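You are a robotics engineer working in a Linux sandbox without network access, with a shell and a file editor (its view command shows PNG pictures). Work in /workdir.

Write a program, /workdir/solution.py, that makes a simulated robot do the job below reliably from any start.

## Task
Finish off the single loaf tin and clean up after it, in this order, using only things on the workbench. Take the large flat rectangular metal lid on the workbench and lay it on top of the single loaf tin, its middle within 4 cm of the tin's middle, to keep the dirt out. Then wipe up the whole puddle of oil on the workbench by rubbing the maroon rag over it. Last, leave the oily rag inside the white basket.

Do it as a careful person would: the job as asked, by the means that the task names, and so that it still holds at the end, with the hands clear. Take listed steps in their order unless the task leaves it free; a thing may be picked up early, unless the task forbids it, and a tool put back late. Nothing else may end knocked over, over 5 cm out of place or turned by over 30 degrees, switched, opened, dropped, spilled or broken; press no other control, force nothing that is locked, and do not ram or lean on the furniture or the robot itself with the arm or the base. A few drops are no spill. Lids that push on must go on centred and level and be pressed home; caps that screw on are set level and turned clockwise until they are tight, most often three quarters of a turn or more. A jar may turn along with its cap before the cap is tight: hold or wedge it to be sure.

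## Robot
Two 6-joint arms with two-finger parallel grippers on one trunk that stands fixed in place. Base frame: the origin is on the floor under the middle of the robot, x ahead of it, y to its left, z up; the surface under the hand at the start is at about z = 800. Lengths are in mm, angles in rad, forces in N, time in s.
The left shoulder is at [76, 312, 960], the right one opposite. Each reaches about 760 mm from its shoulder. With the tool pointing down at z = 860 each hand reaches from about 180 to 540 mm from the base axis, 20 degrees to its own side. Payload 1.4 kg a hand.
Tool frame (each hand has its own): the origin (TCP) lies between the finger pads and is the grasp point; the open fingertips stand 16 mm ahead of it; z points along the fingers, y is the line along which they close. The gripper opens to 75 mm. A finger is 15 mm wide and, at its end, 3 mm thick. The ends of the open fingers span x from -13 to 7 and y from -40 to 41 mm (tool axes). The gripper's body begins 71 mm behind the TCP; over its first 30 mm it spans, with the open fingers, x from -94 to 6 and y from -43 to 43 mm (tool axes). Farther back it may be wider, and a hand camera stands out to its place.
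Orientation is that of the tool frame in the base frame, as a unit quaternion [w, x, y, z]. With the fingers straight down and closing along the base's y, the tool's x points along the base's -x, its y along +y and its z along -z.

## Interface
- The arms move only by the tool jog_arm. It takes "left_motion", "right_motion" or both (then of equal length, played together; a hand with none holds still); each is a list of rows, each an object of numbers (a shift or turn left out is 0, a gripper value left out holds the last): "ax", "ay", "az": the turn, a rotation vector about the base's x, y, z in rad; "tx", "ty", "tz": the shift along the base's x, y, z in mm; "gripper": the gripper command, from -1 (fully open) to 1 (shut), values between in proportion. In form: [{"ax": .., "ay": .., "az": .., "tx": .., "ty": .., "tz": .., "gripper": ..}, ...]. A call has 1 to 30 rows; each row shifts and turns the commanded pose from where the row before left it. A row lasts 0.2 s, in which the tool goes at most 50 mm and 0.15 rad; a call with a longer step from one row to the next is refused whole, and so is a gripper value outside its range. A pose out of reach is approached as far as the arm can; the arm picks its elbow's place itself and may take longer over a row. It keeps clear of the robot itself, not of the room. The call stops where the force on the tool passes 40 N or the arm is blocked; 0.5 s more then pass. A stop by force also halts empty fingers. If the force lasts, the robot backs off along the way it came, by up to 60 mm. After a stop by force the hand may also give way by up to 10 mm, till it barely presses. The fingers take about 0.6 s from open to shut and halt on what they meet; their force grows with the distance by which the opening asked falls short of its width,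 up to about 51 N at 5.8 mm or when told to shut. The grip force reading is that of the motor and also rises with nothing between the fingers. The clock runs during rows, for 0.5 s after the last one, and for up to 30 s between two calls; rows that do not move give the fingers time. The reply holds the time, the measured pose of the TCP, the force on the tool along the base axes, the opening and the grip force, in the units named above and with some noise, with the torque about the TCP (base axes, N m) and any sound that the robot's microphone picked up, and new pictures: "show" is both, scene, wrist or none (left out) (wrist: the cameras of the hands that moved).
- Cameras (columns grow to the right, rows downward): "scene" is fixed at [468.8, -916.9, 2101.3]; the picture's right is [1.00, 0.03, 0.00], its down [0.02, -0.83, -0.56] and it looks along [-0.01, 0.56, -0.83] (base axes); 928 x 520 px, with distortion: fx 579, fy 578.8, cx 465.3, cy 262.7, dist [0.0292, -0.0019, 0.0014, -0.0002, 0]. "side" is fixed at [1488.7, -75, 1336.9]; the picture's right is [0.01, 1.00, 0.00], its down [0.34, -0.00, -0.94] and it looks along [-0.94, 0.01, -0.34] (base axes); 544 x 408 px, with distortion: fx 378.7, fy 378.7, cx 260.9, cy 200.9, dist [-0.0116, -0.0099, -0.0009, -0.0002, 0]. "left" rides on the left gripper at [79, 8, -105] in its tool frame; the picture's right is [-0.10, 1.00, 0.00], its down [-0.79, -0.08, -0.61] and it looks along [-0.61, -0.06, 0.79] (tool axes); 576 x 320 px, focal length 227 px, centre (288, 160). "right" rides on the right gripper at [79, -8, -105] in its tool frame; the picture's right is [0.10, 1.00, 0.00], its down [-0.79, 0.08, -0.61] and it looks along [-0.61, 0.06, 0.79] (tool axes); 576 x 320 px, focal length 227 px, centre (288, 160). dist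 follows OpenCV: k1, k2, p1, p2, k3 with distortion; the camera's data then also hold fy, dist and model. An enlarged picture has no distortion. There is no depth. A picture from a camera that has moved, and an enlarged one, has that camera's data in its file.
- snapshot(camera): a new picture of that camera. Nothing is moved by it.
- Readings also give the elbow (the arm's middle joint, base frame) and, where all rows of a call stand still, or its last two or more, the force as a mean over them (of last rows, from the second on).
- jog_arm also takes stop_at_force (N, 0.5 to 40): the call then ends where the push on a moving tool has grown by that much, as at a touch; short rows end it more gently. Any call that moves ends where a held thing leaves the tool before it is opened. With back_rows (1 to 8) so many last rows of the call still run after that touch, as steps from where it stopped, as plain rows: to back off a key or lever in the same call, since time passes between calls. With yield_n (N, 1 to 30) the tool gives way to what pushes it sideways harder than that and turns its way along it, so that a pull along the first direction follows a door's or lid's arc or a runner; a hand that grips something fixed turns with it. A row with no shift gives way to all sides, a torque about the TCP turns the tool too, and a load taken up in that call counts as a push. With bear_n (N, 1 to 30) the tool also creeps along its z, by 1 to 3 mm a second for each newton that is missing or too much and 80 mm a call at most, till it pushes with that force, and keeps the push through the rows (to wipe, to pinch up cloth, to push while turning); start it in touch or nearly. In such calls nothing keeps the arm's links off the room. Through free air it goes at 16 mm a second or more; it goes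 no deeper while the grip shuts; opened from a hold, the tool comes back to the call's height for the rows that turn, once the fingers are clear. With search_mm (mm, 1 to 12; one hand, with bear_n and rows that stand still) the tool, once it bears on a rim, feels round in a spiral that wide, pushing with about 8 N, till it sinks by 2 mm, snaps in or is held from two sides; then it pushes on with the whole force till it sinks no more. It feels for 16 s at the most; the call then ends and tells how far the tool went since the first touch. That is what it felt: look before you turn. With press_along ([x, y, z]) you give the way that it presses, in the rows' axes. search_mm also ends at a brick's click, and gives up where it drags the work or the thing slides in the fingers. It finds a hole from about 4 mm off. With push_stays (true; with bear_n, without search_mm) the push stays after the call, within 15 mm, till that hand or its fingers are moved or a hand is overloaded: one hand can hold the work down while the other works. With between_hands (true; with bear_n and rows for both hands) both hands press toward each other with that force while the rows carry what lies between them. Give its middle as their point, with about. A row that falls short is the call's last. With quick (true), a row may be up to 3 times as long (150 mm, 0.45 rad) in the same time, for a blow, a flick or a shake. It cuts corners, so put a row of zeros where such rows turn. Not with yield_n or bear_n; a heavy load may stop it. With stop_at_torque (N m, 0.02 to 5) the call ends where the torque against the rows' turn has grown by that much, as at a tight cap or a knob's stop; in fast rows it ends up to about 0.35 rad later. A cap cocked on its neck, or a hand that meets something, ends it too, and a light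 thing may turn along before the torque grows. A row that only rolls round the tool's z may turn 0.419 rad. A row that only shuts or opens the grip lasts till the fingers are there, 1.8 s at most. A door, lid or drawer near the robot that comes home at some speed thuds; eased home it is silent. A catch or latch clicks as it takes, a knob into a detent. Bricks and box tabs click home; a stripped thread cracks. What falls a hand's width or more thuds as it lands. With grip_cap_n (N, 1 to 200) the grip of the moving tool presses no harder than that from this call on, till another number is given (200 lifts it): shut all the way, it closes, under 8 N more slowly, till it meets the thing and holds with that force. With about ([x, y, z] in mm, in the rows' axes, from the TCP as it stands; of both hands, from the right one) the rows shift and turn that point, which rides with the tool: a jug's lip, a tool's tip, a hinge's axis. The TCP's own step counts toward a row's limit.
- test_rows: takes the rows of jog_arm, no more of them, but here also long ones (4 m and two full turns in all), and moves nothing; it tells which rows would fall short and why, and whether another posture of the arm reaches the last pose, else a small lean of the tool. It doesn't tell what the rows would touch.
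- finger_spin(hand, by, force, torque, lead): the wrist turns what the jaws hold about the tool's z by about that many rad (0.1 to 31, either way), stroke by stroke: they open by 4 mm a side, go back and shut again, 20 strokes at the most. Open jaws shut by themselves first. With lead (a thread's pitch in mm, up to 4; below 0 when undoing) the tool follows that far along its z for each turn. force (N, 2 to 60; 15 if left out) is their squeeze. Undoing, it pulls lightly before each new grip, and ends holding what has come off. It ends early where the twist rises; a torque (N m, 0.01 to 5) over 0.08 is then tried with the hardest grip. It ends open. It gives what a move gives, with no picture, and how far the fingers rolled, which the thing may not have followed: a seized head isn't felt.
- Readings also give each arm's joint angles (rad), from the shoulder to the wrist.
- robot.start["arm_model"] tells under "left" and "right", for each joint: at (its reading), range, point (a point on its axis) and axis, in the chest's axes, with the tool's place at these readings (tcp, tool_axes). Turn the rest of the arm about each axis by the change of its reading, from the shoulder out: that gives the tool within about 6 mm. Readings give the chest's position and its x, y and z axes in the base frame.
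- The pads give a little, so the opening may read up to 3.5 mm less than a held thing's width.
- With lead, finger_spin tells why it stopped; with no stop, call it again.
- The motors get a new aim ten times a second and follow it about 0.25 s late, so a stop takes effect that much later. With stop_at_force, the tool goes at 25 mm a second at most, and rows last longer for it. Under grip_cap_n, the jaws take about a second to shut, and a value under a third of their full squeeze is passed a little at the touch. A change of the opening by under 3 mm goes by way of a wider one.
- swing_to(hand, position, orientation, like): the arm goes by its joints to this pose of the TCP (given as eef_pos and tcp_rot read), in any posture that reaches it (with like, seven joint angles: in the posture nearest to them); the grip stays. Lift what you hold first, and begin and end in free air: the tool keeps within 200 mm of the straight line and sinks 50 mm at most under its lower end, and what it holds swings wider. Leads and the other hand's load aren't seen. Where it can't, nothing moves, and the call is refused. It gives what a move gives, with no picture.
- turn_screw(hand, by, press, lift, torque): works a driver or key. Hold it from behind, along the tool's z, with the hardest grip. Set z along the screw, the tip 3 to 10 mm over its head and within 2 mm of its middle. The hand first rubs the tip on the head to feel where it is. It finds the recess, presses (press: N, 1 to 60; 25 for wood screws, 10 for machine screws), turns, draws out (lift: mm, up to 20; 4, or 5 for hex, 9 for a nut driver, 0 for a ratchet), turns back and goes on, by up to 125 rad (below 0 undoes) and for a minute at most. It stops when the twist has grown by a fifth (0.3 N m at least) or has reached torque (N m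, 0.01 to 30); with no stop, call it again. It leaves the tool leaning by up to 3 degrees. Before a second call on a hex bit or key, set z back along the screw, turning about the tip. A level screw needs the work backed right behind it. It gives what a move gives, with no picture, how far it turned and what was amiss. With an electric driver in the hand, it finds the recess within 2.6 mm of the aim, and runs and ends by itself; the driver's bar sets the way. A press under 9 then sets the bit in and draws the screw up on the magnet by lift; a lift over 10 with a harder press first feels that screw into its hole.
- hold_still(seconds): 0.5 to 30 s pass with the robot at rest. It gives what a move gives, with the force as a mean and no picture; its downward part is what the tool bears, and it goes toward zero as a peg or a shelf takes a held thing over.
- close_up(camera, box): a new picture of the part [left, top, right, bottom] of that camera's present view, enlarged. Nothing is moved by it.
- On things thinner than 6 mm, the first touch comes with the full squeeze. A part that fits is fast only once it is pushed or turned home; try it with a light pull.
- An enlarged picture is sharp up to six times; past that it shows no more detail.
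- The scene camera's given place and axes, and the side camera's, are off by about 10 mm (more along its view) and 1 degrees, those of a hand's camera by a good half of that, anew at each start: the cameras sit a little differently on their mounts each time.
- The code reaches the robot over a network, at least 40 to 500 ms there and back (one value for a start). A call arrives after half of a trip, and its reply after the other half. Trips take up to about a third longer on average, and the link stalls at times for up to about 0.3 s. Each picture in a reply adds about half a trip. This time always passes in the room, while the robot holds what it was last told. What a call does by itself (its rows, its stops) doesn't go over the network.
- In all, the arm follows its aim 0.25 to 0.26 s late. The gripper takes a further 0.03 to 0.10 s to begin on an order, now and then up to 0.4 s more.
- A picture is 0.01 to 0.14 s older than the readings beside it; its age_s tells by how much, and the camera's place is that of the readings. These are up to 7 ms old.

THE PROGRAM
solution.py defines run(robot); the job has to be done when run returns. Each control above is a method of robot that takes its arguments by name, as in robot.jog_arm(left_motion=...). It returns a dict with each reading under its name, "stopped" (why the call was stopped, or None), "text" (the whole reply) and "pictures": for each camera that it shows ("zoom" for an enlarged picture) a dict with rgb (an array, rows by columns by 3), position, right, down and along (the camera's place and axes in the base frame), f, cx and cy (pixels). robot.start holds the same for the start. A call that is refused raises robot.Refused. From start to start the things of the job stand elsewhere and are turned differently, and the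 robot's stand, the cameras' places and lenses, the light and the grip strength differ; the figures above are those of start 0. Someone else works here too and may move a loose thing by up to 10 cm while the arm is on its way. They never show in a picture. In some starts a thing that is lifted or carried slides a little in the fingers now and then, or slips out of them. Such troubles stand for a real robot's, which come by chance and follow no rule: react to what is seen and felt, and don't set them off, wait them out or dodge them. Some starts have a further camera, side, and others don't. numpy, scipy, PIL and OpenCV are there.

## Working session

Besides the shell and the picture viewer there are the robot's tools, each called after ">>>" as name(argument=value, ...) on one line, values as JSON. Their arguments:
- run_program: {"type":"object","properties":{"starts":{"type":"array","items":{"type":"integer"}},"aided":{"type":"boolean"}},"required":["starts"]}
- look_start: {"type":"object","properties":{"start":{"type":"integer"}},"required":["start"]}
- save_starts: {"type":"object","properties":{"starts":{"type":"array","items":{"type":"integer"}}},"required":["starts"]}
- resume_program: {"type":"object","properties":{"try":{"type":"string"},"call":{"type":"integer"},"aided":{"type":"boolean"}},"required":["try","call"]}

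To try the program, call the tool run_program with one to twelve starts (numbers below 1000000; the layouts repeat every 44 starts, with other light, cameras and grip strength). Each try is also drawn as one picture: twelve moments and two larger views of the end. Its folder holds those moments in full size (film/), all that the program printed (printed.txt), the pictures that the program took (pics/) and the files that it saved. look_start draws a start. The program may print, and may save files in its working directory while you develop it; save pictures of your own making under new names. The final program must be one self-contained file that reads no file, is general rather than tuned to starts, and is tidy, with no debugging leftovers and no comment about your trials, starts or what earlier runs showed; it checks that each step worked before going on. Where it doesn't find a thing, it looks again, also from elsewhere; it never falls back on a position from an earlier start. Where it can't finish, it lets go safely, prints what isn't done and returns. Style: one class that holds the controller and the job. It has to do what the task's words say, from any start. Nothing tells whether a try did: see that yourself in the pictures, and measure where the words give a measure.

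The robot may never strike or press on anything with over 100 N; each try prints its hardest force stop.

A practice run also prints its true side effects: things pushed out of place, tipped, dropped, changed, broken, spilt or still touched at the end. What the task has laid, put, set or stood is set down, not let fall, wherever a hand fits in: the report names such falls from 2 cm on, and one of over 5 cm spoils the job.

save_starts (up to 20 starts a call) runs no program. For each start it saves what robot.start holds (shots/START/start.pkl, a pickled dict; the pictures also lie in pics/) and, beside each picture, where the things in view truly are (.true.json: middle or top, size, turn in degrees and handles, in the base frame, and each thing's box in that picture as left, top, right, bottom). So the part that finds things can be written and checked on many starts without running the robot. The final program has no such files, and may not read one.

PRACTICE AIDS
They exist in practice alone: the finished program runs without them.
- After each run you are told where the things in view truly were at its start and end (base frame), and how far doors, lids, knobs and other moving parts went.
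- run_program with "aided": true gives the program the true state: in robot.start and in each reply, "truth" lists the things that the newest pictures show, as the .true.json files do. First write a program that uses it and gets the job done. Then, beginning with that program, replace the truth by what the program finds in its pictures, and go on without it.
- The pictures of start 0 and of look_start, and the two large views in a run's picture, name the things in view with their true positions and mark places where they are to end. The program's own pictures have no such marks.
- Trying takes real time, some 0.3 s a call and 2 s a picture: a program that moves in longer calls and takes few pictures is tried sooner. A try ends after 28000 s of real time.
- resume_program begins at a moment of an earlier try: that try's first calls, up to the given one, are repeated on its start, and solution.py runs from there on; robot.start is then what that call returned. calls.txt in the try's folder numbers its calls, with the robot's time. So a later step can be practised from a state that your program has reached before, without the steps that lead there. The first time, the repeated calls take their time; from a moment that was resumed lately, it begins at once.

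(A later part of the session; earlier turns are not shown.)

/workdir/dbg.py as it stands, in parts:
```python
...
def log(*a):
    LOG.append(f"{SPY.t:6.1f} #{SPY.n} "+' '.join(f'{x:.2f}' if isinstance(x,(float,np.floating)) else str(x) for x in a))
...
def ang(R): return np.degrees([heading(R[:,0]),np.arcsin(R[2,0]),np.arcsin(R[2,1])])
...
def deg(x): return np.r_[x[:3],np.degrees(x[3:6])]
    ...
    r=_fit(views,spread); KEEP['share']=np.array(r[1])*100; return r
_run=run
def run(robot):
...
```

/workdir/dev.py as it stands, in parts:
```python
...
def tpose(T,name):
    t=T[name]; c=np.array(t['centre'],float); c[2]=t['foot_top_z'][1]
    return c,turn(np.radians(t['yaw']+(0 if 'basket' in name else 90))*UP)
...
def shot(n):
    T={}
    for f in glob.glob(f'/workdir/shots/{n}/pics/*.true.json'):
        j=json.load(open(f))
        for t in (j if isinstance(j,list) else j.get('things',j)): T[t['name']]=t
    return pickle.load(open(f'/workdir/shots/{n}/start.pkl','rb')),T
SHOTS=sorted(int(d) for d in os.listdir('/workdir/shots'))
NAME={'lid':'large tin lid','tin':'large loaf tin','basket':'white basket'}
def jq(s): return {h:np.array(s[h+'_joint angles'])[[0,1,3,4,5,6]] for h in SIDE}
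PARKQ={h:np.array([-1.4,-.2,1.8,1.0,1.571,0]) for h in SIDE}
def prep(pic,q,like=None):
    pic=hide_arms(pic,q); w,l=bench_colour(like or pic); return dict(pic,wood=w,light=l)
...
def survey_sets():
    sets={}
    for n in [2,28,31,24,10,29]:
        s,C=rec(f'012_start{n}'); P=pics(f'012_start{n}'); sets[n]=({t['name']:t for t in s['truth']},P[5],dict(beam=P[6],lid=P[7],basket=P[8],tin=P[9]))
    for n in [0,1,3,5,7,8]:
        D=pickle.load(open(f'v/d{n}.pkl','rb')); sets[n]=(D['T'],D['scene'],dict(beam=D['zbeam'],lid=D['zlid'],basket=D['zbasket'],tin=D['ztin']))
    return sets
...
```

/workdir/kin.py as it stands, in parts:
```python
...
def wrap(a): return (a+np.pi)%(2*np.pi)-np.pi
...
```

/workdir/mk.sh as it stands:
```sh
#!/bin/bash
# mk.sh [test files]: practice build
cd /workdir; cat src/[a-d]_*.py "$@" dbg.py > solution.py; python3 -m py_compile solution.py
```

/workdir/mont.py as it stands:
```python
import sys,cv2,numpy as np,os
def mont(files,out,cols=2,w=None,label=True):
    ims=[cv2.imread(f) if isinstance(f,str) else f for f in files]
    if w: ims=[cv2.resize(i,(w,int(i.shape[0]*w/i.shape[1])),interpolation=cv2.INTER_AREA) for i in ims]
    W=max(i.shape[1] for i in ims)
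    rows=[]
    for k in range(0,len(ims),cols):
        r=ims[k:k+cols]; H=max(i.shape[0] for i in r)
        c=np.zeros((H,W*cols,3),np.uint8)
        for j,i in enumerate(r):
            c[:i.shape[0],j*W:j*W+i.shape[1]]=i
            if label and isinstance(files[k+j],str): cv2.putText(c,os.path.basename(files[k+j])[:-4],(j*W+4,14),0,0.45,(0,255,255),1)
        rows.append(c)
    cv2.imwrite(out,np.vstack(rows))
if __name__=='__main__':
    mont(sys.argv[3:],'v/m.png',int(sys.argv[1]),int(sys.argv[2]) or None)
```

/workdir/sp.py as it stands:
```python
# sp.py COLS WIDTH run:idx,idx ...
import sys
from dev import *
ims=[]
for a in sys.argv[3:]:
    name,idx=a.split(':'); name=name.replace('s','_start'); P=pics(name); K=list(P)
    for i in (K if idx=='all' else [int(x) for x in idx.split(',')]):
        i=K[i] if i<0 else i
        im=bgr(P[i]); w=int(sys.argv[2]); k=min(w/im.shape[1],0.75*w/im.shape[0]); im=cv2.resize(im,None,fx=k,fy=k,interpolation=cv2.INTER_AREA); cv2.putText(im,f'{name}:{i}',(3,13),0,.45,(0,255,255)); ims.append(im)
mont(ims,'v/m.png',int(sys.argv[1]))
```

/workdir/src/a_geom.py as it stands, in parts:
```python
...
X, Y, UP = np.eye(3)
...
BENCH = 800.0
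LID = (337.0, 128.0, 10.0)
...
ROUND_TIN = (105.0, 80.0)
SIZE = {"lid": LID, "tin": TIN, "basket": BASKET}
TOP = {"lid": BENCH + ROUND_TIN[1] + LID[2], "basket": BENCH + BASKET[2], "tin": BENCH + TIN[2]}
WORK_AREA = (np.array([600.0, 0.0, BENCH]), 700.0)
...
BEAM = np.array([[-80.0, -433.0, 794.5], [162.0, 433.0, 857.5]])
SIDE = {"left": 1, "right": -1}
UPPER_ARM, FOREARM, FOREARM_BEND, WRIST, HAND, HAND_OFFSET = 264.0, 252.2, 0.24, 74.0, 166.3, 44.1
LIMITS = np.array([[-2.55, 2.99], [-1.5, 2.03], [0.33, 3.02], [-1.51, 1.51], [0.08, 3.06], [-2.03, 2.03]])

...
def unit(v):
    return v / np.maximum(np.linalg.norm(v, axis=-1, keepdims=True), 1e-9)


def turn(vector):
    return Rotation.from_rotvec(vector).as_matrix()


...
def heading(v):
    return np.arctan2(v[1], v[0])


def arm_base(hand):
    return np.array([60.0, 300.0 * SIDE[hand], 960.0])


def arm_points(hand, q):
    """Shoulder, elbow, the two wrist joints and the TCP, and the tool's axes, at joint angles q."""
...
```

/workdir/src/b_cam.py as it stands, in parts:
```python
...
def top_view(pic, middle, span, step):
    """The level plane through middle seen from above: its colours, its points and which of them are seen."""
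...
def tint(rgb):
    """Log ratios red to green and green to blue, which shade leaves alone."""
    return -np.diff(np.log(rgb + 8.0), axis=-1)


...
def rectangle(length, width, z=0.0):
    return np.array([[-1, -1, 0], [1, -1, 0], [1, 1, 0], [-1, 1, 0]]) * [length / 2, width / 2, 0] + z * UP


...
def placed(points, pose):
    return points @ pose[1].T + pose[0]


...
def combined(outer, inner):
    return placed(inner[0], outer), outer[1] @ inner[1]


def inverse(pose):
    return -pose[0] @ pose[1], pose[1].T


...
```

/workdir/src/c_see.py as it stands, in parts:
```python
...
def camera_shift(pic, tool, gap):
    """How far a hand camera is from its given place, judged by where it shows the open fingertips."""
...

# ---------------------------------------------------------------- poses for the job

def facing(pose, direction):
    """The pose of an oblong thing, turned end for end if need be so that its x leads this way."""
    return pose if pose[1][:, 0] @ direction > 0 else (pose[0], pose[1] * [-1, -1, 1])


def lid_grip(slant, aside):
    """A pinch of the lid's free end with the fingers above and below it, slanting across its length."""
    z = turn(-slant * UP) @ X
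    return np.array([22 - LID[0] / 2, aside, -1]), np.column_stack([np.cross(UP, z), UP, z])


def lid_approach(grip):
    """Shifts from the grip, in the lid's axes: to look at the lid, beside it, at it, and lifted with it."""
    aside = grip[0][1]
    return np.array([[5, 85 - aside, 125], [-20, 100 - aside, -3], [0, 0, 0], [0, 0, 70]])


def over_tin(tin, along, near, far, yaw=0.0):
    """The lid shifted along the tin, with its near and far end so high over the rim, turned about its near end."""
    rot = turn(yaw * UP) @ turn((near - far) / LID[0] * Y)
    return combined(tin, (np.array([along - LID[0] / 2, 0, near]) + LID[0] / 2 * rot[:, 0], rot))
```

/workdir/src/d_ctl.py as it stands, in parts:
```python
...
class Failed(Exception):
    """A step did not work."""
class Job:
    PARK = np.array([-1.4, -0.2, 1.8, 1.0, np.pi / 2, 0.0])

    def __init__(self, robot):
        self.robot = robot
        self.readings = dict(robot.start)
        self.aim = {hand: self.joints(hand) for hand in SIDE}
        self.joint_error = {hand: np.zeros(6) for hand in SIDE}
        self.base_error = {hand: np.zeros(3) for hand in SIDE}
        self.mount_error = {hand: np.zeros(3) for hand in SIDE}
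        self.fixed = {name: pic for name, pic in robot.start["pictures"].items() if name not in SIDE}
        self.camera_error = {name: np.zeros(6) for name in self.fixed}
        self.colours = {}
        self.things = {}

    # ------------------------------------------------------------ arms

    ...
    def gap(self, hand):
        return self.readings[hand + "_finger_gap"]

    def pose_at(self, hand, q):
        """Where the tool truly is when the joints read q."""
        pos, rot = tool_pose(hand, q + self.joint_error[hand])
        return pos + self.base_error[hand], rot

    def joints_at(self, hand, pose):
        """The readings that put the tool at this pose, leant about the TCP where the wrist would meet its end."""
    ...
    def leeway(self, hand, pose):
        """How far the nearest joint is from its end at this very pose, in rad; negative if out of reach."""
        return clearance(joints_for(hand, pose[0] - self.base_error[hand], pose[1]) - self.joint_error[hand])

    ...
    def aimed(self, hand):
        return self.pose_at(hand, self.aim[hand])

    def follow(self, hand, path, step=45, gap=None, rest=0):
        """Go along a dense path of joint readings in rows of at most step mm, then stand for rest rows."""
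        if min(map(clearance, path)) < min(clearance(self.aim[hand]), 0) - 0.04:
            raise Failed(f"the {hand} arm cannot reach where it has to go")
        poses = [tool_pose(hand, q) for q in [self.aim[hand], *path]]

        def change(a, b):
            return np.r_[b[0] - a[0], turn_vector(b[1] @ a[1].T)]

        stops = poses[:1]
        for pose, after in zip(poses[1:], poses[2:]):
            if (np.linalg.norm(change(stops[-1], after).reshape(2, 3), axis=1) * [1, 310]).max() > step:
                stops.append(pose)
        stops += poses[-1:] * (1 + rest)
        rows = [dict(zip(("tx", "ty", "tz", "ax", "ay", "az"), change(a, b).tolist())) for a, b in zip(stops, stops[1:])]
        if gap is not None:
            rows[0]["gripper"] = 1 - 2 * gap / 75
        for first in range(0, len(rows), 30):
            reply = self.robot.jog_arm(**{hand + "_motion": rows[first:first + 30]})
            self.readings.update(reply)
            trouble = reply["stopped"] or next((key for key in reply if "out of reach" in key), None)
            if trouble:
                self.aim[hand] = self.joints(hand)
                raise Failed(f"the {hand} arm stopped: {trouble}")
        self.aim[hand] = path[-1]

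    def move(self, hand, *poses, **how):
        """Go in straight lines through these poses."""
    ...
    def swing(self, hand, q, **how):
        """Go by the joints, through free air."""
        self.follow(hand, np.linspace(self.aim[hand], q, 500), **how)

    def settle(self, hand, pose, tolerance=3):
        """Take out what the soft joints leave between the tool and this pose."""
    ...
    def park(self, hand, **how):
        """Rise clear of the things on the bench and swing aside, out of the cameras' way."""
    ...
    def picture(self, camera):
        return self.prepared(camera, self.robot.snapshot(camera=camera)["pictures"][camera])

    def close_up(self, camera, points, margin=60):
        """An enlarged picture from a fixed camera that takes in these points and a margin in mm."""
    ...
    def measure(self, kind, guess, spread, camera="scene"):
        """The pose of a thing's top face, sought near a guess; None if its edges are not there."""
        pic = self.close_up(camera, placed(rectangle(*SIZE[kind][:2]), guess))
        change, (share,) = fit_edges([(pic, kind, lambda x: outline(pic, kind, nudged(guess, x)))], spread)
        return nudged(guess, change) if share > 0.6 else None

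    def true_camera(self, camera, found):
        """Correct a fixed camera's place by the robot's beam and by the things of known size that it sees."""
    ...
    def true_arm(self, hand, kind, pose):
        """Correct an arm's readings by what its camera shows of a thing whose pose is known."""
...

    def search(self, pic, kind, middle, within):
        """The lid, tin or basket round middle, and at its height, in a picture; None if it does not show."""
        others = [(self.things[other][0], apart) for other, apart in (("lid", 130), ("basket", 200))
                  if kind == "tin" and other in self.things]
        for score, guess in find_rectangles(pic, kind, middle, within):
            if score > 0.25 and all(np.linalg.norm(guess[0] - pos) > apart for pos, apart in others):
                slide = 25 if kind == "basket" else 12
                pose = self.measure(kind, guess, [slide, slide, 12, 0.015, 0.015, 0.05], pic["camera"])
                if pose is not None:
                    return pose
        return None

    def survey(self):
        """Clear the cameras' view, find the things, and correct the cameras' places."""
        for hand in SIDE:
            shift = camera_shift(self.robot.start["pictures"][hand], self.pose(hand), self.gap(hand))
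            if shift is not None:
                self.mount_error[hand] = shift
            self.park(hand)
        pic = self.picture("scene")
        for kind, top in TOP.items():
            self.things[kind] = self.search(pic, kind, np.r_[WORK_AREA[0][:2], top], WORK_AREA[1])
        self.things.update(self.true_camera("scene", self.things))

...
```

>>> run_program(starts=[0,10], aided=true)

```text
start 0: the program ran to its end; ended at 54 s after 40 calls; force stops 0; side effects: none; picture: runs/013_start0/film.png
truly, at the start (base frame, mm): large tin lid middle [650.0, 366.0, 885.0], turned 0.0 degrees; large loaf tin middle [597.0, -101.0, 855.0], turned 89.0 degrees; maroon rag middle [713.0, 100.0, 808.0], its own corners [[589.0, 197.0, 800.0], [606.0, -28.0, 803.0], [818.0, 52.0, 800.0], [824.0, 214.0, 802.0]], 77% lying open; white basket middle [475.0, -409.0, 850.0], turned -96.0 degrees; 21 cm round tin middle [650.0, 370.0, 840.0], turned -90.0 degrees; striped drying cloth middle [450.0, 951.0, 801.0], its own corners [[330.0, 1083.0, 801.0], [316.0, 835.0, 803.0], [570.0, 821.0, 801.0], [581.0, 1070.0, 803.0]], 97% lying open
truly, at the end (base frame, mm): large tin lid middle [587.0, -99.0, 907.0], turned -90.0 degrees; large loaf tin middle [593.0, -100.0, 855.0], turned 90.0 degrees; maroon rag middle [713.0, 100.0, 808.0], its own corners [[589.0, 197.0, 800.0], [606.0, -28.0, 803.0], [818.0, 52.0, 800.0], [824.0, 214.0, 802.0]], 77% lying open; white basket middle [475.0, -409.0, 850.0], turned -96.0 degrees
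truly, parts that move: spray bottle trigger turns from 0 (shut) to 20 (open) degrees: -0 at the start, -0 to -0 on the way, -0 at the end

start 10: the program ran to its end; ended at 61 s after 41 calls; force stops 0; side effects: none; picture: runs/013_start10/film.png
truly, at the start (base frame, mm): large tin lid middle [650.0, 366.0, 885.0], turned 0.0 degrees; large loaf tin middle [713.0, -120.0, 855.0], turned -90.0 degrees; maroon rag middle [713.0, 100.0, 808.0], its own corners [[589.0, 197.0, 800.0], [606.0, -28.0, 803.0], [818.0, 52.0, 800.0], [824.0, 214.0, 802.0]], 77% lying open; white basket middle [634.0, -390.0, 850.0], turned -178.0 degrees; 21 cm round tin middle [650.0, 370.0, 840.0], turned -90.0 degrees; striped drying cloth middle [450.0, 951.0, 801.0], its own corners [[330.0, 1083.0, 801.0], [316.0, 835.0, 803.0], [570.0, 821.0, 801.0], [581.0, 1070.0, 803.0]], 97% lying open
truly, at the end (base frame, mm): large tin lid middle [704.0, -120.0, 907.0], turned -90.0 degrees; large loaf tin middle [711.0, -119.0, 855.0], turned -90.0 degrees; maroon rag middle [713.0, 100.0, 808.0], its own corners [[589.0, 197.0, 800.0], [606.0, -28.0, 803.0], [818.0, 52.0, 800.0], [824.0, 214.0, 802.0]], 77% lying open; white basket middle [634.0, -390.0, 850.0], turned -178.0 degrees
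truly, parts that move: spray bottle trigger turns from 0 (shut) to 20 (open) degrees: -0 at the start, -0 to -0 on the way, -0 at the end
```

```bash
cd /workdir && cat runs/013_*/log.txt | cut -c1-220; python3 sp.py 4 450 013s0:-11,-7,-4,-3,-1 013s10:-4,-3,-1
```

```text
   9.0 #12 lid [651.1 368.9 890. ] ypr [90.   0.6 -0.2] err [1.1 2.9 0. ] yaw 0.0 truetilt 0
   9.0 #12 basket [ 474.2 -409.2  900. ] ypr [84.2 -0.  -0.3] err [-0.8 -0.2  0. ] yaw 0.2 truetilt 0
   9.0 #12 tin [ 596.8 -101.3  910. ] ypr [-0.6  0.5  0.4] err [-0.2 -0.3  0. ] yaw 0.4 truetilt 0
  26.6 #20 lid [652.  371.6 938.2] ypr [90.1  0.7  0.1] err [ 1.   5.6 -2.8] yaw 0.1 truetilt 0 [ 1.4 -1.3  1.3 -2.2  3.9 -2.5] [-10.2  -0.5   0.5] 2.10 50.80 tcp in lid [-149.2    0.7    5.3]
  32.9 #23 over pred [-157.5    0.2   41.6] [178.    2.2  23. ] seen [-157.6   -2.5   43. ] [178.3  -1.7  35.4] roll 1.19 err [-0.2  4.2 -3.7] [100.] F [2.4, -2.0, -4.7] 2.10
  34.2 #25 low pred [-157.6   -0.5   45.3] [178.4   0.2  45. ] seen [-158.8   -1.8   46.1] [177.2  -2.4  45.9] roll -0.31 err [-0.5  4.1 -2.9] [100.] F [-0.9, -0.6, 1.5] 2.10
  36.3 #27 dip pred [-160.7   -1.    24.8] [174.6  -4.    4.6] seen [-161.5   -3.    27.3] [173.9  -5.5   7.3] roll -0.23 err [-0.2  3.2 -2.7] [100.] F [-1.0, 0.4, 2.0] 2.10
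  39.2 #30 wig pred [-158.2    0.5   24.4] [176.9   0.9   0.2] seen [-156.7   -1.6   27.8] [178.3   0.5   1.8] roll 0.61 err [-0.5 -0.1  0.9] [96.4] F [1.8, -0.8, -2.0] 2.10
  41.3 #32 back pred [-177.3    2.2   21.3] [158.2   3.3   2.3] seen [-176.8    3.7   19.3] [158.8   3.9   1.7] roll 0.18 err [-0.3  1.5 -1.5] [92.9] F [2.5, -1.1, 2.0] 2.10
  43.3 #35 [-6.  1.  6.]
  46.0 #37 [-6.  1.  2.] 0 [-3.8  1.3  0. ]
   9.5 #12 lid [649.9 365.7 890. ] ypr [89.9 -0.2  0.4] err [-0.1 -0.3  0. ] yaw -0.1 truetilt 0
   9.5 #12 basket [ 633.4 -390.3  900. ] ypr [ 2.4 -0.1 -0.1] err [-0.6 -0.3  0. ] yaw 0.4 truetilt 0
   9.5 #12 tin [ 713.7 -118.4  910. ] ypr [-0.5 -0.5 -0.3] err [0.7 1.6 0. ] yaw -0.5 truetilt 0
  30.5 #21 lid [650.3 366.5 942. ] ypr [89.6  0.1  2.2] err [ 1.3 -0.5 -1. ] yaw -0.4 truetilt 2 [-0.1  0.6 -0.5  1.7  0.8 -0.8] [ 3.7 -2.2  0.1] 2.00 57.40 tcp in lid [-147.8   -0.5   -0.3]
  37.1 #24 over pred [-157.2    3.    48. ] [178.6   8.   36.2] seen [-155.1    3.6   47.7] [180.5  11.4  34.6] roll 0.66 err [-3.2  2.2  2. ] [100.] F [-3.8, 4.0, -0.7] 2.00
  38.7 #26 low pred [-158.6   -1.5   30.9] [177.2  -3.2  20.6] seen [-158.1   -1.7   31.5] [177.7  -3.3  21.1] roll 0.15 err [-3.3  2.2  1.2] [100.] F [-2.0, 1.6, 2.1] 2.00
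  40.8 #28 dip pred [-157.3   -0.6   27.8] [178.2  -1.6  10.8] seen [-158.    -1.9   28.3] [177.6  -3.9  12.7] roll -0.62 err [-2.3  2.8  1.4] [100.] F [-1.4, 0.5, 1.3] 2.00
  44.3 #31 wig pred [-160.    -0.8   25.1] [175.4  -1.8   5.3] seen [-158.4   -0.4   22.8] [177.1   1.3   5.1] roll -0.69 err [-2.8  1.1  0.9] [100.] F [4.3, -2.4, -1.7] 2.00
  46.6 #33 back pred [-179.     0.1   18.2] [156.7   1.1   3.1] seen [-177.9    0.    19.3] [157.8   0.1   5.5] roll -0.83 err [-2.2  0.9  0.5] [96.3] F [4.7, -3.3, -2.0] 2.00
  49.1 #36 [-6.  0.  8.]
  52.1 #38 [-7. -1.  2.] 0 [-2.7 -0.6  0. ]
```

View /workdir/v/m.png

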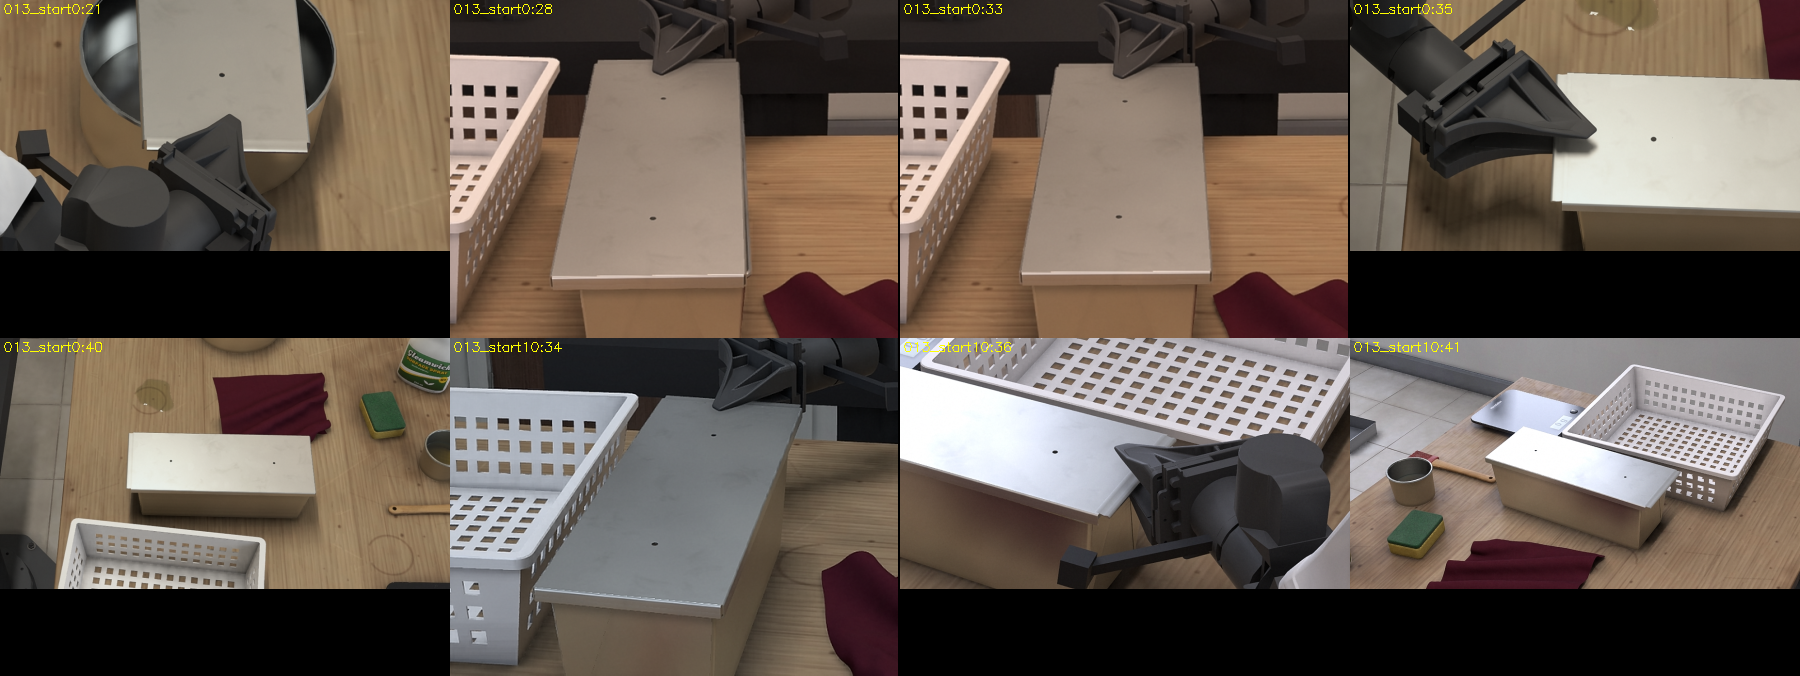

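```bash
cd /workdir && python3 - <<'E'
s=open('src/c_see.py').read()
s=s.replace('''

# ---------------------------------------------------------------- poses''','''

def maroon(rgb, wood):
    red, yellow = np.moveaxis(tint(rgb) - wood, -1, 0)
    return (red > 0.15) & (yellow < -0.17)


def patches(mask, least):
    """The connected parts of a mask that have at least so many cells, the largest first."""
    count, labels, stats, _ = cv2.connectedComponentsWithStats(np.uint8(mask))
    return [labels == i for i in 1 + np.argsort(-stats[1:, 4]) if stats[i, 4] >= least]


def find_rag(pic, height=BENCH + 10):
    """Points on the rag, taken to lie at this height, and how far each is from its edge; None if unseen."""
    step = 4
    rgb, points, seen = top_view(pic, np.r_[WORK_AREA[0][:2], height], WORK_AREA[1] + 100, step)
    mask = cv2.medianBlur(np.uint8(maroon(rgb, pic["wood"]) & seen), 5)
    for patch in patches(mask, 3000 / step ** 2):
        return points[patch], step * cv2.distanceTransform(np.uint8(patch), cv2.DIST_L2, 5)[patch]
    return None


def oil_map(pic, middle, span, step):
    """The bench round middle: its points, how much oil tints each, and which of them show wood, dry or oily."""
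    rgb, points, seen = top_view(pic, middle, span, step)
    red, yellow = np.moveaxis(tint(cv2.GaussianBlur(rgb, (0, 0), 3 / step)), -1, 0)
    wood_red, wood_yellow = pic["wood"]
    bench = seen & (abs(red - wood_red) < 0.13) & (abs(yellow - wood_yellow - 0.07) < 0.17)
    bench = cv2.erode(np.uint8(bench & (rgb.mean(-1) > 0.3 * pic["light"])), np.ones((1 + 12 // step,) * 2)) > 0
    return points, yellow * wood_red / wood_yellow - red, bench


def find_puddle(pic):
    """Points of the largest oily patch that has wood all round it; None if there is none."""
    step = 3
    points, oil, bench = oil_map(pic, WORK_AREA[0], WORK_AREA[1], step)
    for patch in patches(bench & (oil > 0.045), 600 / step ** 2):
        around = (cv2.dilate(np.uint8(patch), np.ones((11, 11))) > 0) & ~patch
        if bench[around].mean() > 0.7 and np.median(oil[patch]) - np.median(oil[around]) > 0.045:
            return points[patch]
    return None


# ---------------------------------------------------------------- poses''')
open('src/c_see.py','w').write(s)
E
cat > x.py <<'E'
from dev import *
def go(n,pic,T):
    L=tpose(T,NAME['lid'])[0]; r=find_rag(pic); p=find_puddle(pic)
    f=lambda a: a.round().astype(int)[:2]
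    print(n,r and (f(r[0].mean(0)-L).tolist(),len(r[0])*16//1000),None if p is None else (f(p.mean(0)-L).tolist(),f(np.ptp(p,axis=0)).tolist(),len(p)*9),end=' | ')
for n in SHOTS:
    s,T=shot(n); go(n,prep(s['pictures']['scene'],jq(s)),T); go('side',prep(s['pictures']['side'],jq(s)),T); print()
for n,(T,full,Z) in survey_sets().items(): go(n,prep(full,PARKQ),T); print()
E
python3 x.py
```

```text
0 ([69, -246], 34) ([-174, -213], [63, 72], 3528) | side ([57, -277], 41) ([-185, -224], [63, 72], 3330) | 
1 ([59, -264], 33) ([-189, -239], [66, 75], 3645) | side ([50, -275], 43) None | 
2 ([33, -281], 36) ([-205, -242], [66, 69], 3519) | side ([35, -267], 45) None | 
3 ([49, -251], 38) None | side ([29, -264], 44) ([-225, -209], [69, 78], 3924) | 
4 ([44, -234], 45) ([-202, -177], [69, 78], 4023) | side ([38, -283], 43) ([-205, -228], [60, 72], 3240) | 
5 ([36, -264], 31) ([525, 199], [138, 36], 1881) | side ([46, -288], 36) None | 
6 ([29, -260], 38) ([-208, -209], [69, 78], 3735) | side ([94, -282], 35) None | 
7 ([73, -204], 36) None | side ([74, -266], 42) ([-166, -214], [60, 69], 3132) | 
8 ([102, -296], 37) None | side ([75, -300], 28) ([-165, -221], [63, 69], 3087) | 
9 ([79, -191], 29) None | side ([46, -277], 43) ([-197, -228], [66, 78], 3744) | 
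10 ([72, -271], 31) ([571, 222], [165, 57], 3618) | side ([45, -260], 44) None | 
11 ([69, -270], 40) ([-167, -219], [69, 75], 3717) | side ([59, -273], 40) ([-181, -224], [57, 69], 2871) | 
12 ([23, -257], 35) None | side ([59, -278], 32) ([-168, -204], [63, 72], 3195) | 
13 ([57, -231], 36) ([-192, -172], [66, 72], 3654) | side ([64, -245], 35) ([-193, -204], [63, 75], 3321) | 
14 ([43, -261], 44) ([-201, -214], [72, 75], 3879) | side ([39, -264], 42) None | 
16 ([63, -255], 41) ([-173, -205], [69, 78], 3933) | side ([52, -233], 34) None | 
17 ([73, -267], 43) ([-166, -217], [66, 75], 3906) | side ([38, -281], 43) None | 
18 ([81, -275], 41) ([-153, -225], [63, 72], 3438) | side ([65, -266], 42) None | 
20 ([44, -258], 45) ([-202, -208], [69, 75], 3807) | side ([68, -276], 39) None | 
21 ([72, -265], 40) ([-175, -209], [72, 81], 4167) | side ([44, -264], 44) ([-209, -210], [69, 72], 3654) | 
22 ([67, -258], 42) ([-170, -210], [66, 75], 3762) | side ([48, -276], 41) ([-192, -220], [54, 69], 2700) | 
23 ([50, -262], 42) ([-187, -211], [63, 75], 3627) | side ([47, -288], 43) None | 
24 ([80, -284], 40) ([-153, -228], [66, 78], 3960) | side ([63, -270], 42) ([-180, -214], [60, 72], 3186) | 
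25 ([38, -277], 44) ([-203, -224], [72, 78], 4041) | side ([58, -256], 43) None | 
26 ([66, -260], 37) ([-173, -203], [69, 75], 3771) | side ([133, -310], 26) None | 
27 ([46, -266], 41) ([-195, -218], [66, 75], 3708) | side ([73, -233], 26) ([-193, -211], [57, 72], 2772) | 
28 ([75, -283], 40) ([-154, -232], [66, 72], 3609) | side ([73, -270], 44) ([-161, -187], [30, 45], 792) | 
29 ([22, -260], 46) ([-231, -206], [72, 78], 4050) | side ([73, -272], 34) ([-186, -218], [69, 75], 3852) | 
30 ([74, -256], 41) ([-164, -215], [60, 66], 2790) | side ([53, -293], 40) None | 
31 ([75, -236], 38) None | side ([59, -270], 42) ([-182, -215], [57, 66], 2484) | 
32 ([59, -273], 41) ([-176, -221], [63, 72], 3483) | side ([36, -262], 47) None | 
2 ([31, -283], 37) ([-205, -242], [66, 69], 3492) | 
28 ([75, -283], 40) ([-154, -232], [66, 72], 3645) | 
31 ([65, -232], 43) ([-182, -185], [69, 72], 3879) | 
24 ([80, -284], 40) ([-153, -228], [66, 78], 3987) | 
10 ([73, -270], 31) ([-163, -212], [69, 75], 3789) | 
29 ([22, -260], 46) ([-232, -206], [72, 78], 4059) | 
0 ([69, -245], 34) ([-174, -213], [66, 72], 3582) | 
1 ([59, -264], 33) ([-189, -239], [69, 75], 3627) | 
3 ([49, -251], 38) ([-186, -197], [66, 78], 3825) | 
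5 ([36, -264], 31) ([-191, -206], [63, 72], 3447) | 
7 ([73, -204], 36) ([-179, -177], [66, 78], 3933) | 
8 ([102, -296], 37) ([-150, -235], [66, 75], 3807) | 
```

```bash
cd /workdir && python3 - <<'E'
s=open('src/c_see.py').read()
s=s.replace('''    for patch in patches(bench & (oil > 0.045), 600 / step ** 2):''','''    in_reach = np.linalg.norm((points - arm_base("left"))[..., :2], axis=-1) < 720
    for patch in patches(bench & in_reach & (oil > 0.045), 1000 / step ** 2):''')
s=s.replace('''

# ---------------------------------------------------------------- poses''','''

def bench_edge(pic, point):
    """The x of the bench's near edge, level with a point on the bench."""
    points, _, bench = oil_map(pic, point, 330, 6)
    beside = abs(points[:, 0, 1] - point[1]) < 120
    xs = points[0, (bench[beside].mean(0) > 0.3) & (points[0, :, 0] > BEAM[1, 0]), 0]
    return xs.min(initial=point[0] - 40)


# ---------------------------------------------------------------- poses''')
s+='''

def pointing_down(hand, pos, lean):
    """The tool at pos, leaning its fingertips away from the arm's base by so many rad."""
    return np.array(pos, float), turn(heading(pos - arm_base(hand)) * UP) @ turn((np.pi - lean) * Y)


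def at_height(point, z):
    return np.array([point[0], point[1], z])


def distance_from(points, kind, pose):
    """How far points are from a thing's outline, seen from above; negative inside it."""
    beyond = abs(placed(points, inverse(pose))[..., :2]) - np.array(SIZE[kind][:2]) / 2
    return np.linalg.norm(np.maximum(beyond, 0), axis=-1) + np.minimum(beyond.max(-1), 0)


def strokes_over(points, axis):
    """The turning points of strokes to and fro along x or y that cover these points."""
    low, high = points.min(0), points.max(0)
    ends = [low[axis] - 35, high[axis] + 35]
    lines = np.linspace(low[1 - axis] - 12, high[1 - axis] + 12, int((high - low)[1 - axis] / 22) + 2)
    corners = np.array([(end, line) for i, line in enumerate(lines) for end in ends[::(-1) ** i]])
    return corners[:, ::(-1) ** axis]
'''
open('src/c_see.py','w').write(s)

s=open('src/d_ctl.py').read()
s=s[:s.index('    def survey')]
s=s.replace('''    def pose_at''','''    def holding(self, hand):
        return self.shut[hand] and self.gap(hand) > 0.7

    def pose_at''')
s=s.replace('''        self.colours = {}
''','''        self.shut = {hand: False for hand in SIDE}
        self.colours = {}
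''').replace('''        self.things = {}
''','''        self.things = {}
        self.round_tin = self.puddle = self.edge = self.hold = None
''').replace('''            rows[0]["gripper"] = 1 - 2 * gap / 75
''','''            rows[0]["gripper"] = 1 - 2 * gap / 75
            self.shut[hand] = gap == 0
''').replace('''np.pi / 2, 0.0])
''','''np.pi / 2, 0.0])
    LOOKOUT = np.array([0.2, -0.1, 1.3, 1.45, np.pi / 2, 0.0])
''',1).replace('''        pic = self.close_up(camera, placed(rectangle(*SIZE[kind][:2]), guess))
''','''        pic = self.close_up(camera, placed(rectangle(*SIZE[kind][:2]), guess)) if camera in self.fixed else self.picture(camera)
''')
s+='''    def look_for(self, name, find):
        """What find makes of the first picture in which it finds anything, from one viewpoint after another."""
        for camera in ["scene", *self.fixed, *(hand for hand in SIDE if not self.holding(hand))]:
            if camera in SIDE:
                self.park(camera)
                self.swing(camera, self.LOOKOUT, gap=4, rest=1)
            found = find(self.picture(camera))
            if camera in SIDE:
                self.park(camera)
            if found is not None:
                return found
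        raise Failed(f"no camera shows the {name}")

    def locate(self, kind):
        """Find the lid, tin or basket afresh: near its last place if it has one, else anywhere."""
        places = [(self.things[kind][0], 150)] if kind in self.things else []
        places.append((at_height(WORK_AREA[0], TOP[kind]), WORK_AREA[1]))
        pose = self.look_for(kind, lambda pic: next(filter(None, (self.search(pic, kind, *at) for at in places)), None))
        self.things[kind] = facing(pose, X + Y)
        return self.things[kind]

    def survey(self):
        """Clear the cameras' view, find the things, and correct the cameras' places."""
        for hand in SIDE:
            shift = camera_shift(self.robot.start["pictures"][hand], self.pose(hand), self.gap(hand))
            if shift is not None:
                self.mount_error[hand] = shift
            self.park(hand)
        for camera in self.fixed:
            pic, seen = self.picture(camera), {}
            for kind, top in TOP.items():
                pose = self.search(pic, kind, at_height(WORK_AREA[0], top), WORK_AREA[1], 12)
                if pose is not None:
                    seen[kind] = pose
                    self.things.setdefault(kind, pose)
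            self.true_camera(camera, seen)
        self.round_tin = self.locate("lid")[0]

    # ------------------------------------------------------------ the lid

    def plan_lid_grip(self, lid, tin):
        """The level pinch on the lid's free end, in the lid's frame, that leaves the joints most room."""
        def merit(choice):
            grip = lid_grip(*choice)
            taking = min(self.leeway("left", combined(lid, (grip[0] + by, grip[1]))) for by in lid_approach(grip))
            laying = min(self.leeway("left", combined(over_tin(tin, *at), grip)) for at in ((15, 40, 40), (-15, 20, 0)))
            return 2 * min(taking, 0.1) + min(laying, 0.1) - 0.05 * abs(choice[0] - 0.75) - 0.0004 * abs(choice[1])

        return lid_grip(*max(((slant, aside) for slant in np.arange(0.4, 1.4, 0.05) for aside in range(-30, 41, 10)), key=merit))

    def still_there(self, kind, pose):
        if np.linalg.norm(self.locate(kind)[0] - pose[0]) > 8:
            raise Failed(f"the {kind} is no longer where it was")

    def take_lid(self, lid, tin):
        grip = self.plan_lid_grip(lid, tin)
        look, beside, pinch, lifted = (combined(lid, (grip[0] + by, grip[1])) for by in lid_approach(grip))
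        self.swing("left", self.joints_at("left", look), gap=4, rest=1)
        self.still_there("lid", lid)
        if not self.true_arm("left", "lid", lid):
            raise Failed("the hand's camera does not show the lid")
        self.move("left", beside, step=25, gap=50)
        self.settle("left", beside, 5)
        self.still_there("lid", lid)
        self.shift("left", pinch[0] - beside[0], step=15)
        self.settle("left", pinch)
        self.grip("left", 0)
        self.hold = combined(inverse(self.pose("left")), lid)
        self.shift("left", lifted[0] - pinch[0], step=10)

    def held_lid(self):
        return combined(self.pose("left"), self.hold)

    def see_held_lid(self):
        """Measure how the lid sits in the hand."""
        if not self.holding("left"):
            raise Failed("the lid is not in the hand")
        for camera in self.fixed:
            lid = self.measure("lid", self.held_lid(), [15, 15, 8, 0.05, 0.05, 0.1], camera)
            if lid is not None:
                self.hold, self.things["lid"] = combined(inverse(self.pose("left")), lid), lid
                break
        return self.held_lid()

    def steer_lid(self, *poses, **how):
        """Move the held lid through these poses, allowing for the arm's present sag."""
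        handle = combined(inverse(self.held_lid()), self.aimed("left"))
        self.move("left", *(combined(pose, handle) for pose in poses), **how)

    def carry_lid(self, tin, share):
        """Swing the lid, level and just above the rim, this share of the way to over the tin."""
        (pos, rot), (end, _) = self.see_held_lid(), over_tin(tin, 10, 50, 50)
        start, sweep = heading(rot[:, 0]), heading(tin[1][:, 0]) - heading(rot[:, 0])
        tab, end_tab = pos - LID[0] / 2 * rot[:, 0], end - LID[0] / 2 * tin[1][:, 0]
        tab[2] = end_tab[2]
        turns = [(t, turn((start + sweep * t ** 1.3) * UP)) for t in np.linspace(0, share, 9)]
        self.steer_lid(*((tab + t * (end_tab - tab) + LID[0] / 2 * r[:, 0], r) for t, r in turns), step=22)

    def lay_lid(self):
        """Dip the far end onto the rim, work it till its flange drops over, draw it home, and slip the fingers out."""
        self.carry_lid(self.things["tin"], 0.5)
        tin = self.locate("tin")
        self.carry_lid(tin, 1)
        for near, far in ((35, 35), (28, 20), (22, -8)):
            self.see_held_lid()
            self.steer_lid(over_tin(tin, 10, near, far), step=8)
        self.see_held_lid()
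        self.steer_lid(*(over_tin(tin, 8, 22, -5, yaw) for yaw in (0.04, -0.04, 0)), step=5)
        self.see_held_lid()
        self.steer_lid(over_tin(tin, -8, 18, 0), step=5)
        self.things["lid"] = self.held_lid()
        self.shift("left", 8 * UP, gap=18, step=3, rest=1)
        self.shift("left", -65 * tin[1][:, 0] - 8 * UP, step=8)

    def cover_tin(self):
        if not self.holding("left"):
            self.park("left")
            self.take_lid(self.locate("lid"), self.locate("tin"))
        self.lay_lid()
        self.shift("left", 60 * UP, step=20)
        self.park("left")
        self.locate("lid")

    # ------------------------------------------------------------ the rag

    def down(self, hand, pos):
        """The tool at pos, as nearly upright as the joints allow."""
        poses = [pointing_down(hand, pos, lean) for lean in np.arange(0.2, 1.5, 0.02)]
        return max(poses, key=lambda pose: min(self.leeway(hand, pose), 0.1))

    def room(self, points):
        """How far these points of the bench are from the loaf tin, the round tin and the basket."""
        round_tin = np.linalg.norm((points - self.round_tin)[..., :2], axis=-1) - ROUND_TIN[0]
        boxes = [distance_from(points, kind, self.things[kind]) for kind in ("tin", "basket") if kind in self.things]
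        return np.min([round_tin, *boxes], axis=0)

    def pinch_room(self, hand, points):
        """How much reach and room are to spare, in mm, when this hand pinches at each of these points."""
        out = (points - arm_base(hand)) * [1, 1, 0]
        far = np.linalg.norm(out, axis=-1)
        wrist = points - unit(out) * np.interp(far, [520, 650], [100, 130])[:, None]
        return np.min([PINCH_REACH - far, far - 230, self.room(points) - 65, self.room(wrist) - 45], axis=0)

    def bench_spots(self):
        return np.array([[x, y, BENCH] for x in np.arange(self.edge + 60, 760, 15) for y in range(-400, 601, 15)])

    def press_down(self, hand, pos, depth):
        """Lower the fingertips onto the bench till the tool stays depth mm above where it would be in free air."""
        self.settle(hand, self.down(hand, at_height(pos, BENCH + 60)), 6)
        self.shift(hand, -20 * UP, step=10)
        free = self.pose(hand)[0][2] - self.aimed(hand)[0][2]
        short = 25
        for _ in range(6):
            self.shift(hand, -short * UP, step=8)
            short = depth - (self.pose(hand)[0][2] - self.aimed(hand)[0][2] - free)
            if short < 3:
                break

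    def take_rag(self, hand):
        """Pinch the rag where it is easy to reach, and raise the pinch a little."""
        def pinch_point():
            points, depth = self.look_for("rag", find_rag)
            merit = np.minimum(depth - 15, self.pinch_room(hand, points))
            return points[np.argmax(np.minimum(merit, 30) + 0.05 * depth)]

        point = pinch_point()
        self.swing(hand, self.joints_at(hand, self.down(hand, at_height(point, BENCH + 250))), gap=55)
        self.move(hand, self.down(hand, at_height(point, BENCH + 60)), step=25)
        self.press_down(hand, point, 14)
        self.grip(hand, 0)
        self.shift(hand, 70 * UP, step=15)
        if not self.holding(hand):
            raise Failed("the pinch missed the rag")

    def carry_rag(self, hand, point, height):
        """Lift the rag to this height over the bench and take it over a point."""
        here, z = self.aimed(hand)[0], BENCH + height
        way = np.r_[np.linspace(here, at_height(here, z), 5)[1:], np.linspace(at_height(here, z), at_height(point, z), 5)[1:]]
        self.move(hand, *(self.down(hand, pos) for pos in way), step=28, rest=2)

    def lower_rag(self, hand, height):
        here = self.aimed(hand)[0]
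        self.move(hand, *(self.down(hand, pos) for pos in np.linspace(here, at_height(here, BENCH + height), 5)), step=22)

    def rub(self, oil):
        """Rub the rag over these points of the bench, first along x and then along y."""
        middle = (oil.min(0) + oil.max(0)) / 2
        self.carry_rag("left", middle, 250)
        self.lower_rag("left", 60)
        self.press_down("left", middle, 12)
        pos, rot = self.aimed("left")
        corners = np.r_[strokes_over(oil, 0), strokes_over(oil, 1), [middle[:2]]]
        self.move("left", *(self.down("left", at_height(corner, pos[2])) for corner in corners), step=20)

    def oil_left(self):
        """Hold the rag where it does not hide the wiped place, and return the points that are still oily."""
        middle, eye = self.puddle.mean(0), self.fixed["scene"]["position"]

        def out_of_sight(spot):
            points, _ = arm_points("left", self.joints_at("left", self.down("left", at_height(spot, BENCH + 270))))
            chain = np.vstack([points, spot])
            off = np.linalg.norm(np.cross(np.linspace(chain[:-1], chain[1:], 6) - middle, unit(eye - middle)), axis=-1)
            return min(off.min(), 200) - 0.1 * np.linalg.norm(spot - middle)

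        spots = self.bench_spots()[::7]
        spots = spots[(spots[:, 0] > self.edge + 110) & (self.pinch_room("left", spots) > 10)]
        self.carry_rag("left", max(spots, key=out_of_sight), 270)
        pic = self.close_up("scene", middle + rectangle(200, 200), 20)
        points, oil, bench = oil_map(pic, middle, 100, 2)
        smears = patches(bench & (oil - np.median(oil[bench]) > 0.04), 8)
        return points[np.any(smears, axis=0)] if smears else None

    def wipe_oil(self):
        self.puddle = oil = self.look_for("puddle", find_puddle)
        self.edge = bench_edge(self.picture("scene"), oil.mean(0))
        self.take_rag("left")
        for _ in range(3):
            self.rub(oil)
            oil = self.oil_left()
            if oil is None:
                break

    def stow_rag(self):
        spots = self.bench_spots()
        merit = np.min([self.pinch_room(hand, spots) for hand in SIDE] + [spots[:, 0] - self.edge - 80], axis=0)
        self.carry_rag("left", spots[np.argmax(merit)], 270)
        self.lower_rag("left", 35)
        self.grip("left", 60)
        self.shift("left", 100 * UP, step=20)
        self.park("left")
        basket = self.locate("basket")
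        self.take_rag("right")
        self.carry_rag("right", basket[0], 440)
        self.lower_rag("right", 60)
        self.grip("right", 60)
        self.shift("right", 140 * UP, step=20)
        self.picture("right")
        self.park("right")
        self.picture("scene")


def run(robot):
    job = Job(robot)
    job.survey()
    job.cover_tin()
    job.wipe_oil()
    job.stow_rag()
'''
s=s.replace('def search(self, pic, kind, middle, within):','def search(self, pic, kind, middle, within, unsure=3):').replace('[slide, slide, 12, 0.015, 0.015, 0.05]','[slide, slide, unsure, unsure / 800, unsure / 800, 0.05]')
open('src/d_ctl.py','w').write(s)
s=open('src/a_geom.py').read()
s=s.replace('LIMITS =','PINCH_REACH = 650.0\nLIMITS =');open('src/a_geom.py','w').write(s)
s=open('dbg.py').read()
s=s.replace('_run=run','''def wrap(name,after):
    f=getattr(Job,name,None)
    if f is None: return
    def g(j,*a,**k):
        r=f(j,*a,**k)
        try: log(name,*after(j,r,*a))
        except Exception as e: log(name,'logfail',repr(e))
        return r
    setattr(Job,name,g)
def short(kind,pose):
    t=tpose(kind)
    return f'{kind} {pose[0]} {ang(pose[1])}'+('' if t is None else f' err {pose[0]-t[0]}')
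def ends(j,l): return placed(placed(np.array([[-168,0,0],[168,0,0]]),l),inverse(j.things['tin']))
def ragt():
    t=SPY.T.get('maroon rag'); return '' if t is None else f"rag {t['centre']} top {t['top_z']}"
def hs(j,h): return f"p {j.pose(h)[0]} aim {j.aimed(h)[0]} lean {np.degrees(np.arccos(-j.pose(h)[1][2,2])):.0f} F {j.readings[h+'_force']} gap {j.gap(h)}"
wrap('locate',lambda j,r,k,*a:(short(k,r),KEEP['share']))
wrap('true_camera',lambda j,r,c,f:(c,deg(j.camera_error[c]),KEEP['share'],*[f'{k} {r[k][0]-tpose(k)[0]}' for k in r or {} if tpose(k)]))
wrap('true_arm',lambda j,r,h,*a:(np.degrees(j.joint_error[h]),j.base_error[h],KEEP['share'],j.mount_error[h]))
wrap('see_held_lid',lambda j,r,*a:(*ends(j,r),'roll',ang(r[1])[2],'tcp',inverse(j.hold)[0],KEEP['share'],'err',r[0]-tpose('lid')[0] if tpose('lid') else ''))
wrap('press_down',lambda j,r,h,*a:(hs(j,h),))
wrap('take_rag',lambda j,r,h:(hs(j,h),ragt()))
wrap('carry_rag',lambda j,r,h,*a:(hs(j,h),))
wrap('rub',lambda j,r,oil:(oil.min(0)[:2],oil.max(0)[:2],'edge',j.edge,hs(j,'left')))
wrap('oil_left',lambda j,r:(None,) if r is None else (len(r)*4,r.mean(0)))
_run=run''')
open('dbg.py','w').write(s)
E
./mk.sh
```

```text
(no output)
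```

>>> run_program(starts=[0,1,2], aided=true)

```text
start 0: the program ran to its end; ended at 82 s after 74 calls; force stops 0; side effects: rag is still touched; rag was laid on the spill, not wiped over it; picture: runs/014_start0/film.png
truly, at the start (base frame, mm): large tin lid middle [650.0, 366.0, 885.0], turned 0.0 degrees; large loaf tin middle [597.0, -101.0, 855.0], turned 89.0 degrees; maroon rag middle [713.0, 100.0, 808.0], its own corners [[589.0, 197.0, 800.0], [606.0, -28.0, 803.0], [818.0, 52.0, 800.0], [824.0, 214.0, 802.0]], 77% lying open; white basket middle [475.0, -409.0, 850.0], turned -96.0 degrees; 21 cm round tin middle [650.0, 370.0, 840.0], turned -90.0 degrees; striped drying cloth middle [450.0, 951.0, 801.0], its own corners [[330.0, 1083.0, 801.0], [316.0, 835.0, 803.0], [570.0, 821.0, 801.0], [581.0, 1070.0, 803.0]], 97% lying open
truly, at the end (base frame, mm): large tin lid middle [590.0, -99.0, 907.0], turned -91.0 degrees; large loaf tin middle [596.0, -101.0, 855.0], turned 89.0 degrees; maroon rag middle [715.0, 102.0, 807.0], its own corners [[588.0, 175.0, 817.0], [601.0, -14.0, 800.0], [818.0, 52.0, 800.0], [812.0, 229.0, 802.0]], 73% lying open; white basket middle [475.0, -409.0, 850.0], turned -96.0 degrees; 21 cm round tin middle [650.0, 370.0, 840.0], turned -90.0 degrees; sponge middle [930.0, 90.0, 816.0]; spray bottle middle [1030.0, 200.0, 935.0], turned -30.0 degrees; oil cup middle [1030.0, -20.0, 830.0], turned -90.0 degrees; spray bottle trigger middle [998.0, 218.0, 1025.0], turned to -0.0 degrees (shut 0.0, open 20.0); pastry brush middle [1020.0, -125.0, 806.0], turned 2.0 degrees
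truly, parts that move: spray bottle trigger turns from 0 (shut) to 20 (open) degrees: -0 at the start, -0 to -0 on the way, -0 at the end

start 1: the program ran to its end; ended at 26 s after 35 calls; force stops 0; side effects: none; picture: runs/014_start1/film.png
truly, at the start (base frame, mm): large tin lid middle [700.0, 366.0, 885.0], turned 0.0 degrees; large loaf tin middle [676.0, -99.0, 855.0], turned -90.0 degrees; maroon rag middle [763.0, 100.0, 808.0], its own corners [[639.0, 197.0, 800.0], [656.0, -28.0, 803.0], [868.0, 52.0, 800.0], [874.0, 214.0, 802.0]], 77% lying open; white basket middle [573.0, -393.0, 850.0], turned 2.0 degrees; 21 cm round tin middle [700.0, 370.0, 840.0], turned -90.0 degrees
truly, at the end (base frame, mm): large tin lid middle [700.0, 366.0, 885.0], turned 0.0 degrees; large loaf tin middle [676.0, -99.0, 855.0], turned -90.0 degrees; maroon rag middle [763.0, 100.0, 808.0], its own corners [[639.0, 197.0, 800.0], [656.0, -28.0, 803.0], [868.0, 52.0, 800.0], [874.0, 214.0, 802.0]], 77% lying open; white basket middle [573.0, -393.0, 850.0], turned 2.0 degrees; 21 cm round tin middle [700.0, 370.0, 840.0], turned -90.0 degrees; sponge middle [980.0, 90.0, 816.0]
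truly, parts that move: spray bottle trigger turns from 0 (shut) to 20 (open) degrees: -0 at the start, -0 to -0 on the way, -0 at the end

start 2: the program ran to its end; ended at 24 s after 31 calls; force stops 0; side effects: none; picture: runs/014_start2/film.png
truly, at the start (base frame, mm): large tin lid middle [550.0, 366.0, 885.0], turned 0.0 degrees; large loaf tin middle [547.0, -120.0, 855.0], turned -90.0 degrees; maroon rag middle [613.0, 100.0, 808.0], its own corners [[489.0, 197.0, 800.0], [506.0, -28.0, 803.0], [718.0, 52.0, 800.0], [724.0, 214.0, 802.0]], 77% lying open; white basket middle [480.0, -397.0, 850.0], turned -5.0 degrees; 21 cm round tin middle [550.0, 370.0, 840.0], turned -90.0 degrees; striped drying cloth middle [350.0, 951.0, 801.0], its own corners [[230.0, 1083.0, 801.0], [216.0, 835.0, 803.0], [470.0, 821.0, 801.0], [481.0, 1070.0, 803.0]], 97% lying open; kitchen scale tare button middle [804.0, -425.0, 819.0], slid to -0.0 (shut 0.0, open 2.0)
truly, at the end (base frame, mm): large tin lid middle [550.0, 366.0, 885.0], turned 0.0 degrees; large loaf tin middle [547.0, -120.0, 855.0], turned -90.0 degrees; maroon rag middle [613.0, 100.0, 808.0], its own corners [[489.0, 197.0, 800.0], [506.0, -28.0, 803.0], [718.0, 52.0, 800.0], [724.0, 214.0, 802.0]], 77% lying open; white basket middle [480.0, -397.0, 850.0], turned -5.0 degrees; 21 cm round tin middle [550.0, 370.0, 840.0], turned -90.0 degrees; spray bottle trigger middle [898.0, 218.0, 1025.0], turned to -0.0 degrees (shut 0.0, open 20.0); sponge middle [830.0, 90.0, 816.0]
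truly, parts that move: kitchen scale tare button slides from 0 (shut) to 2 (open) mm: -0 at the start, -0 to -0 on the way, -0 at the end; spray bottle trigger turns from 0 (shut) to 20 (open) degrees: -0 at the start, -0 to -0 on the way, -0 at the end
```

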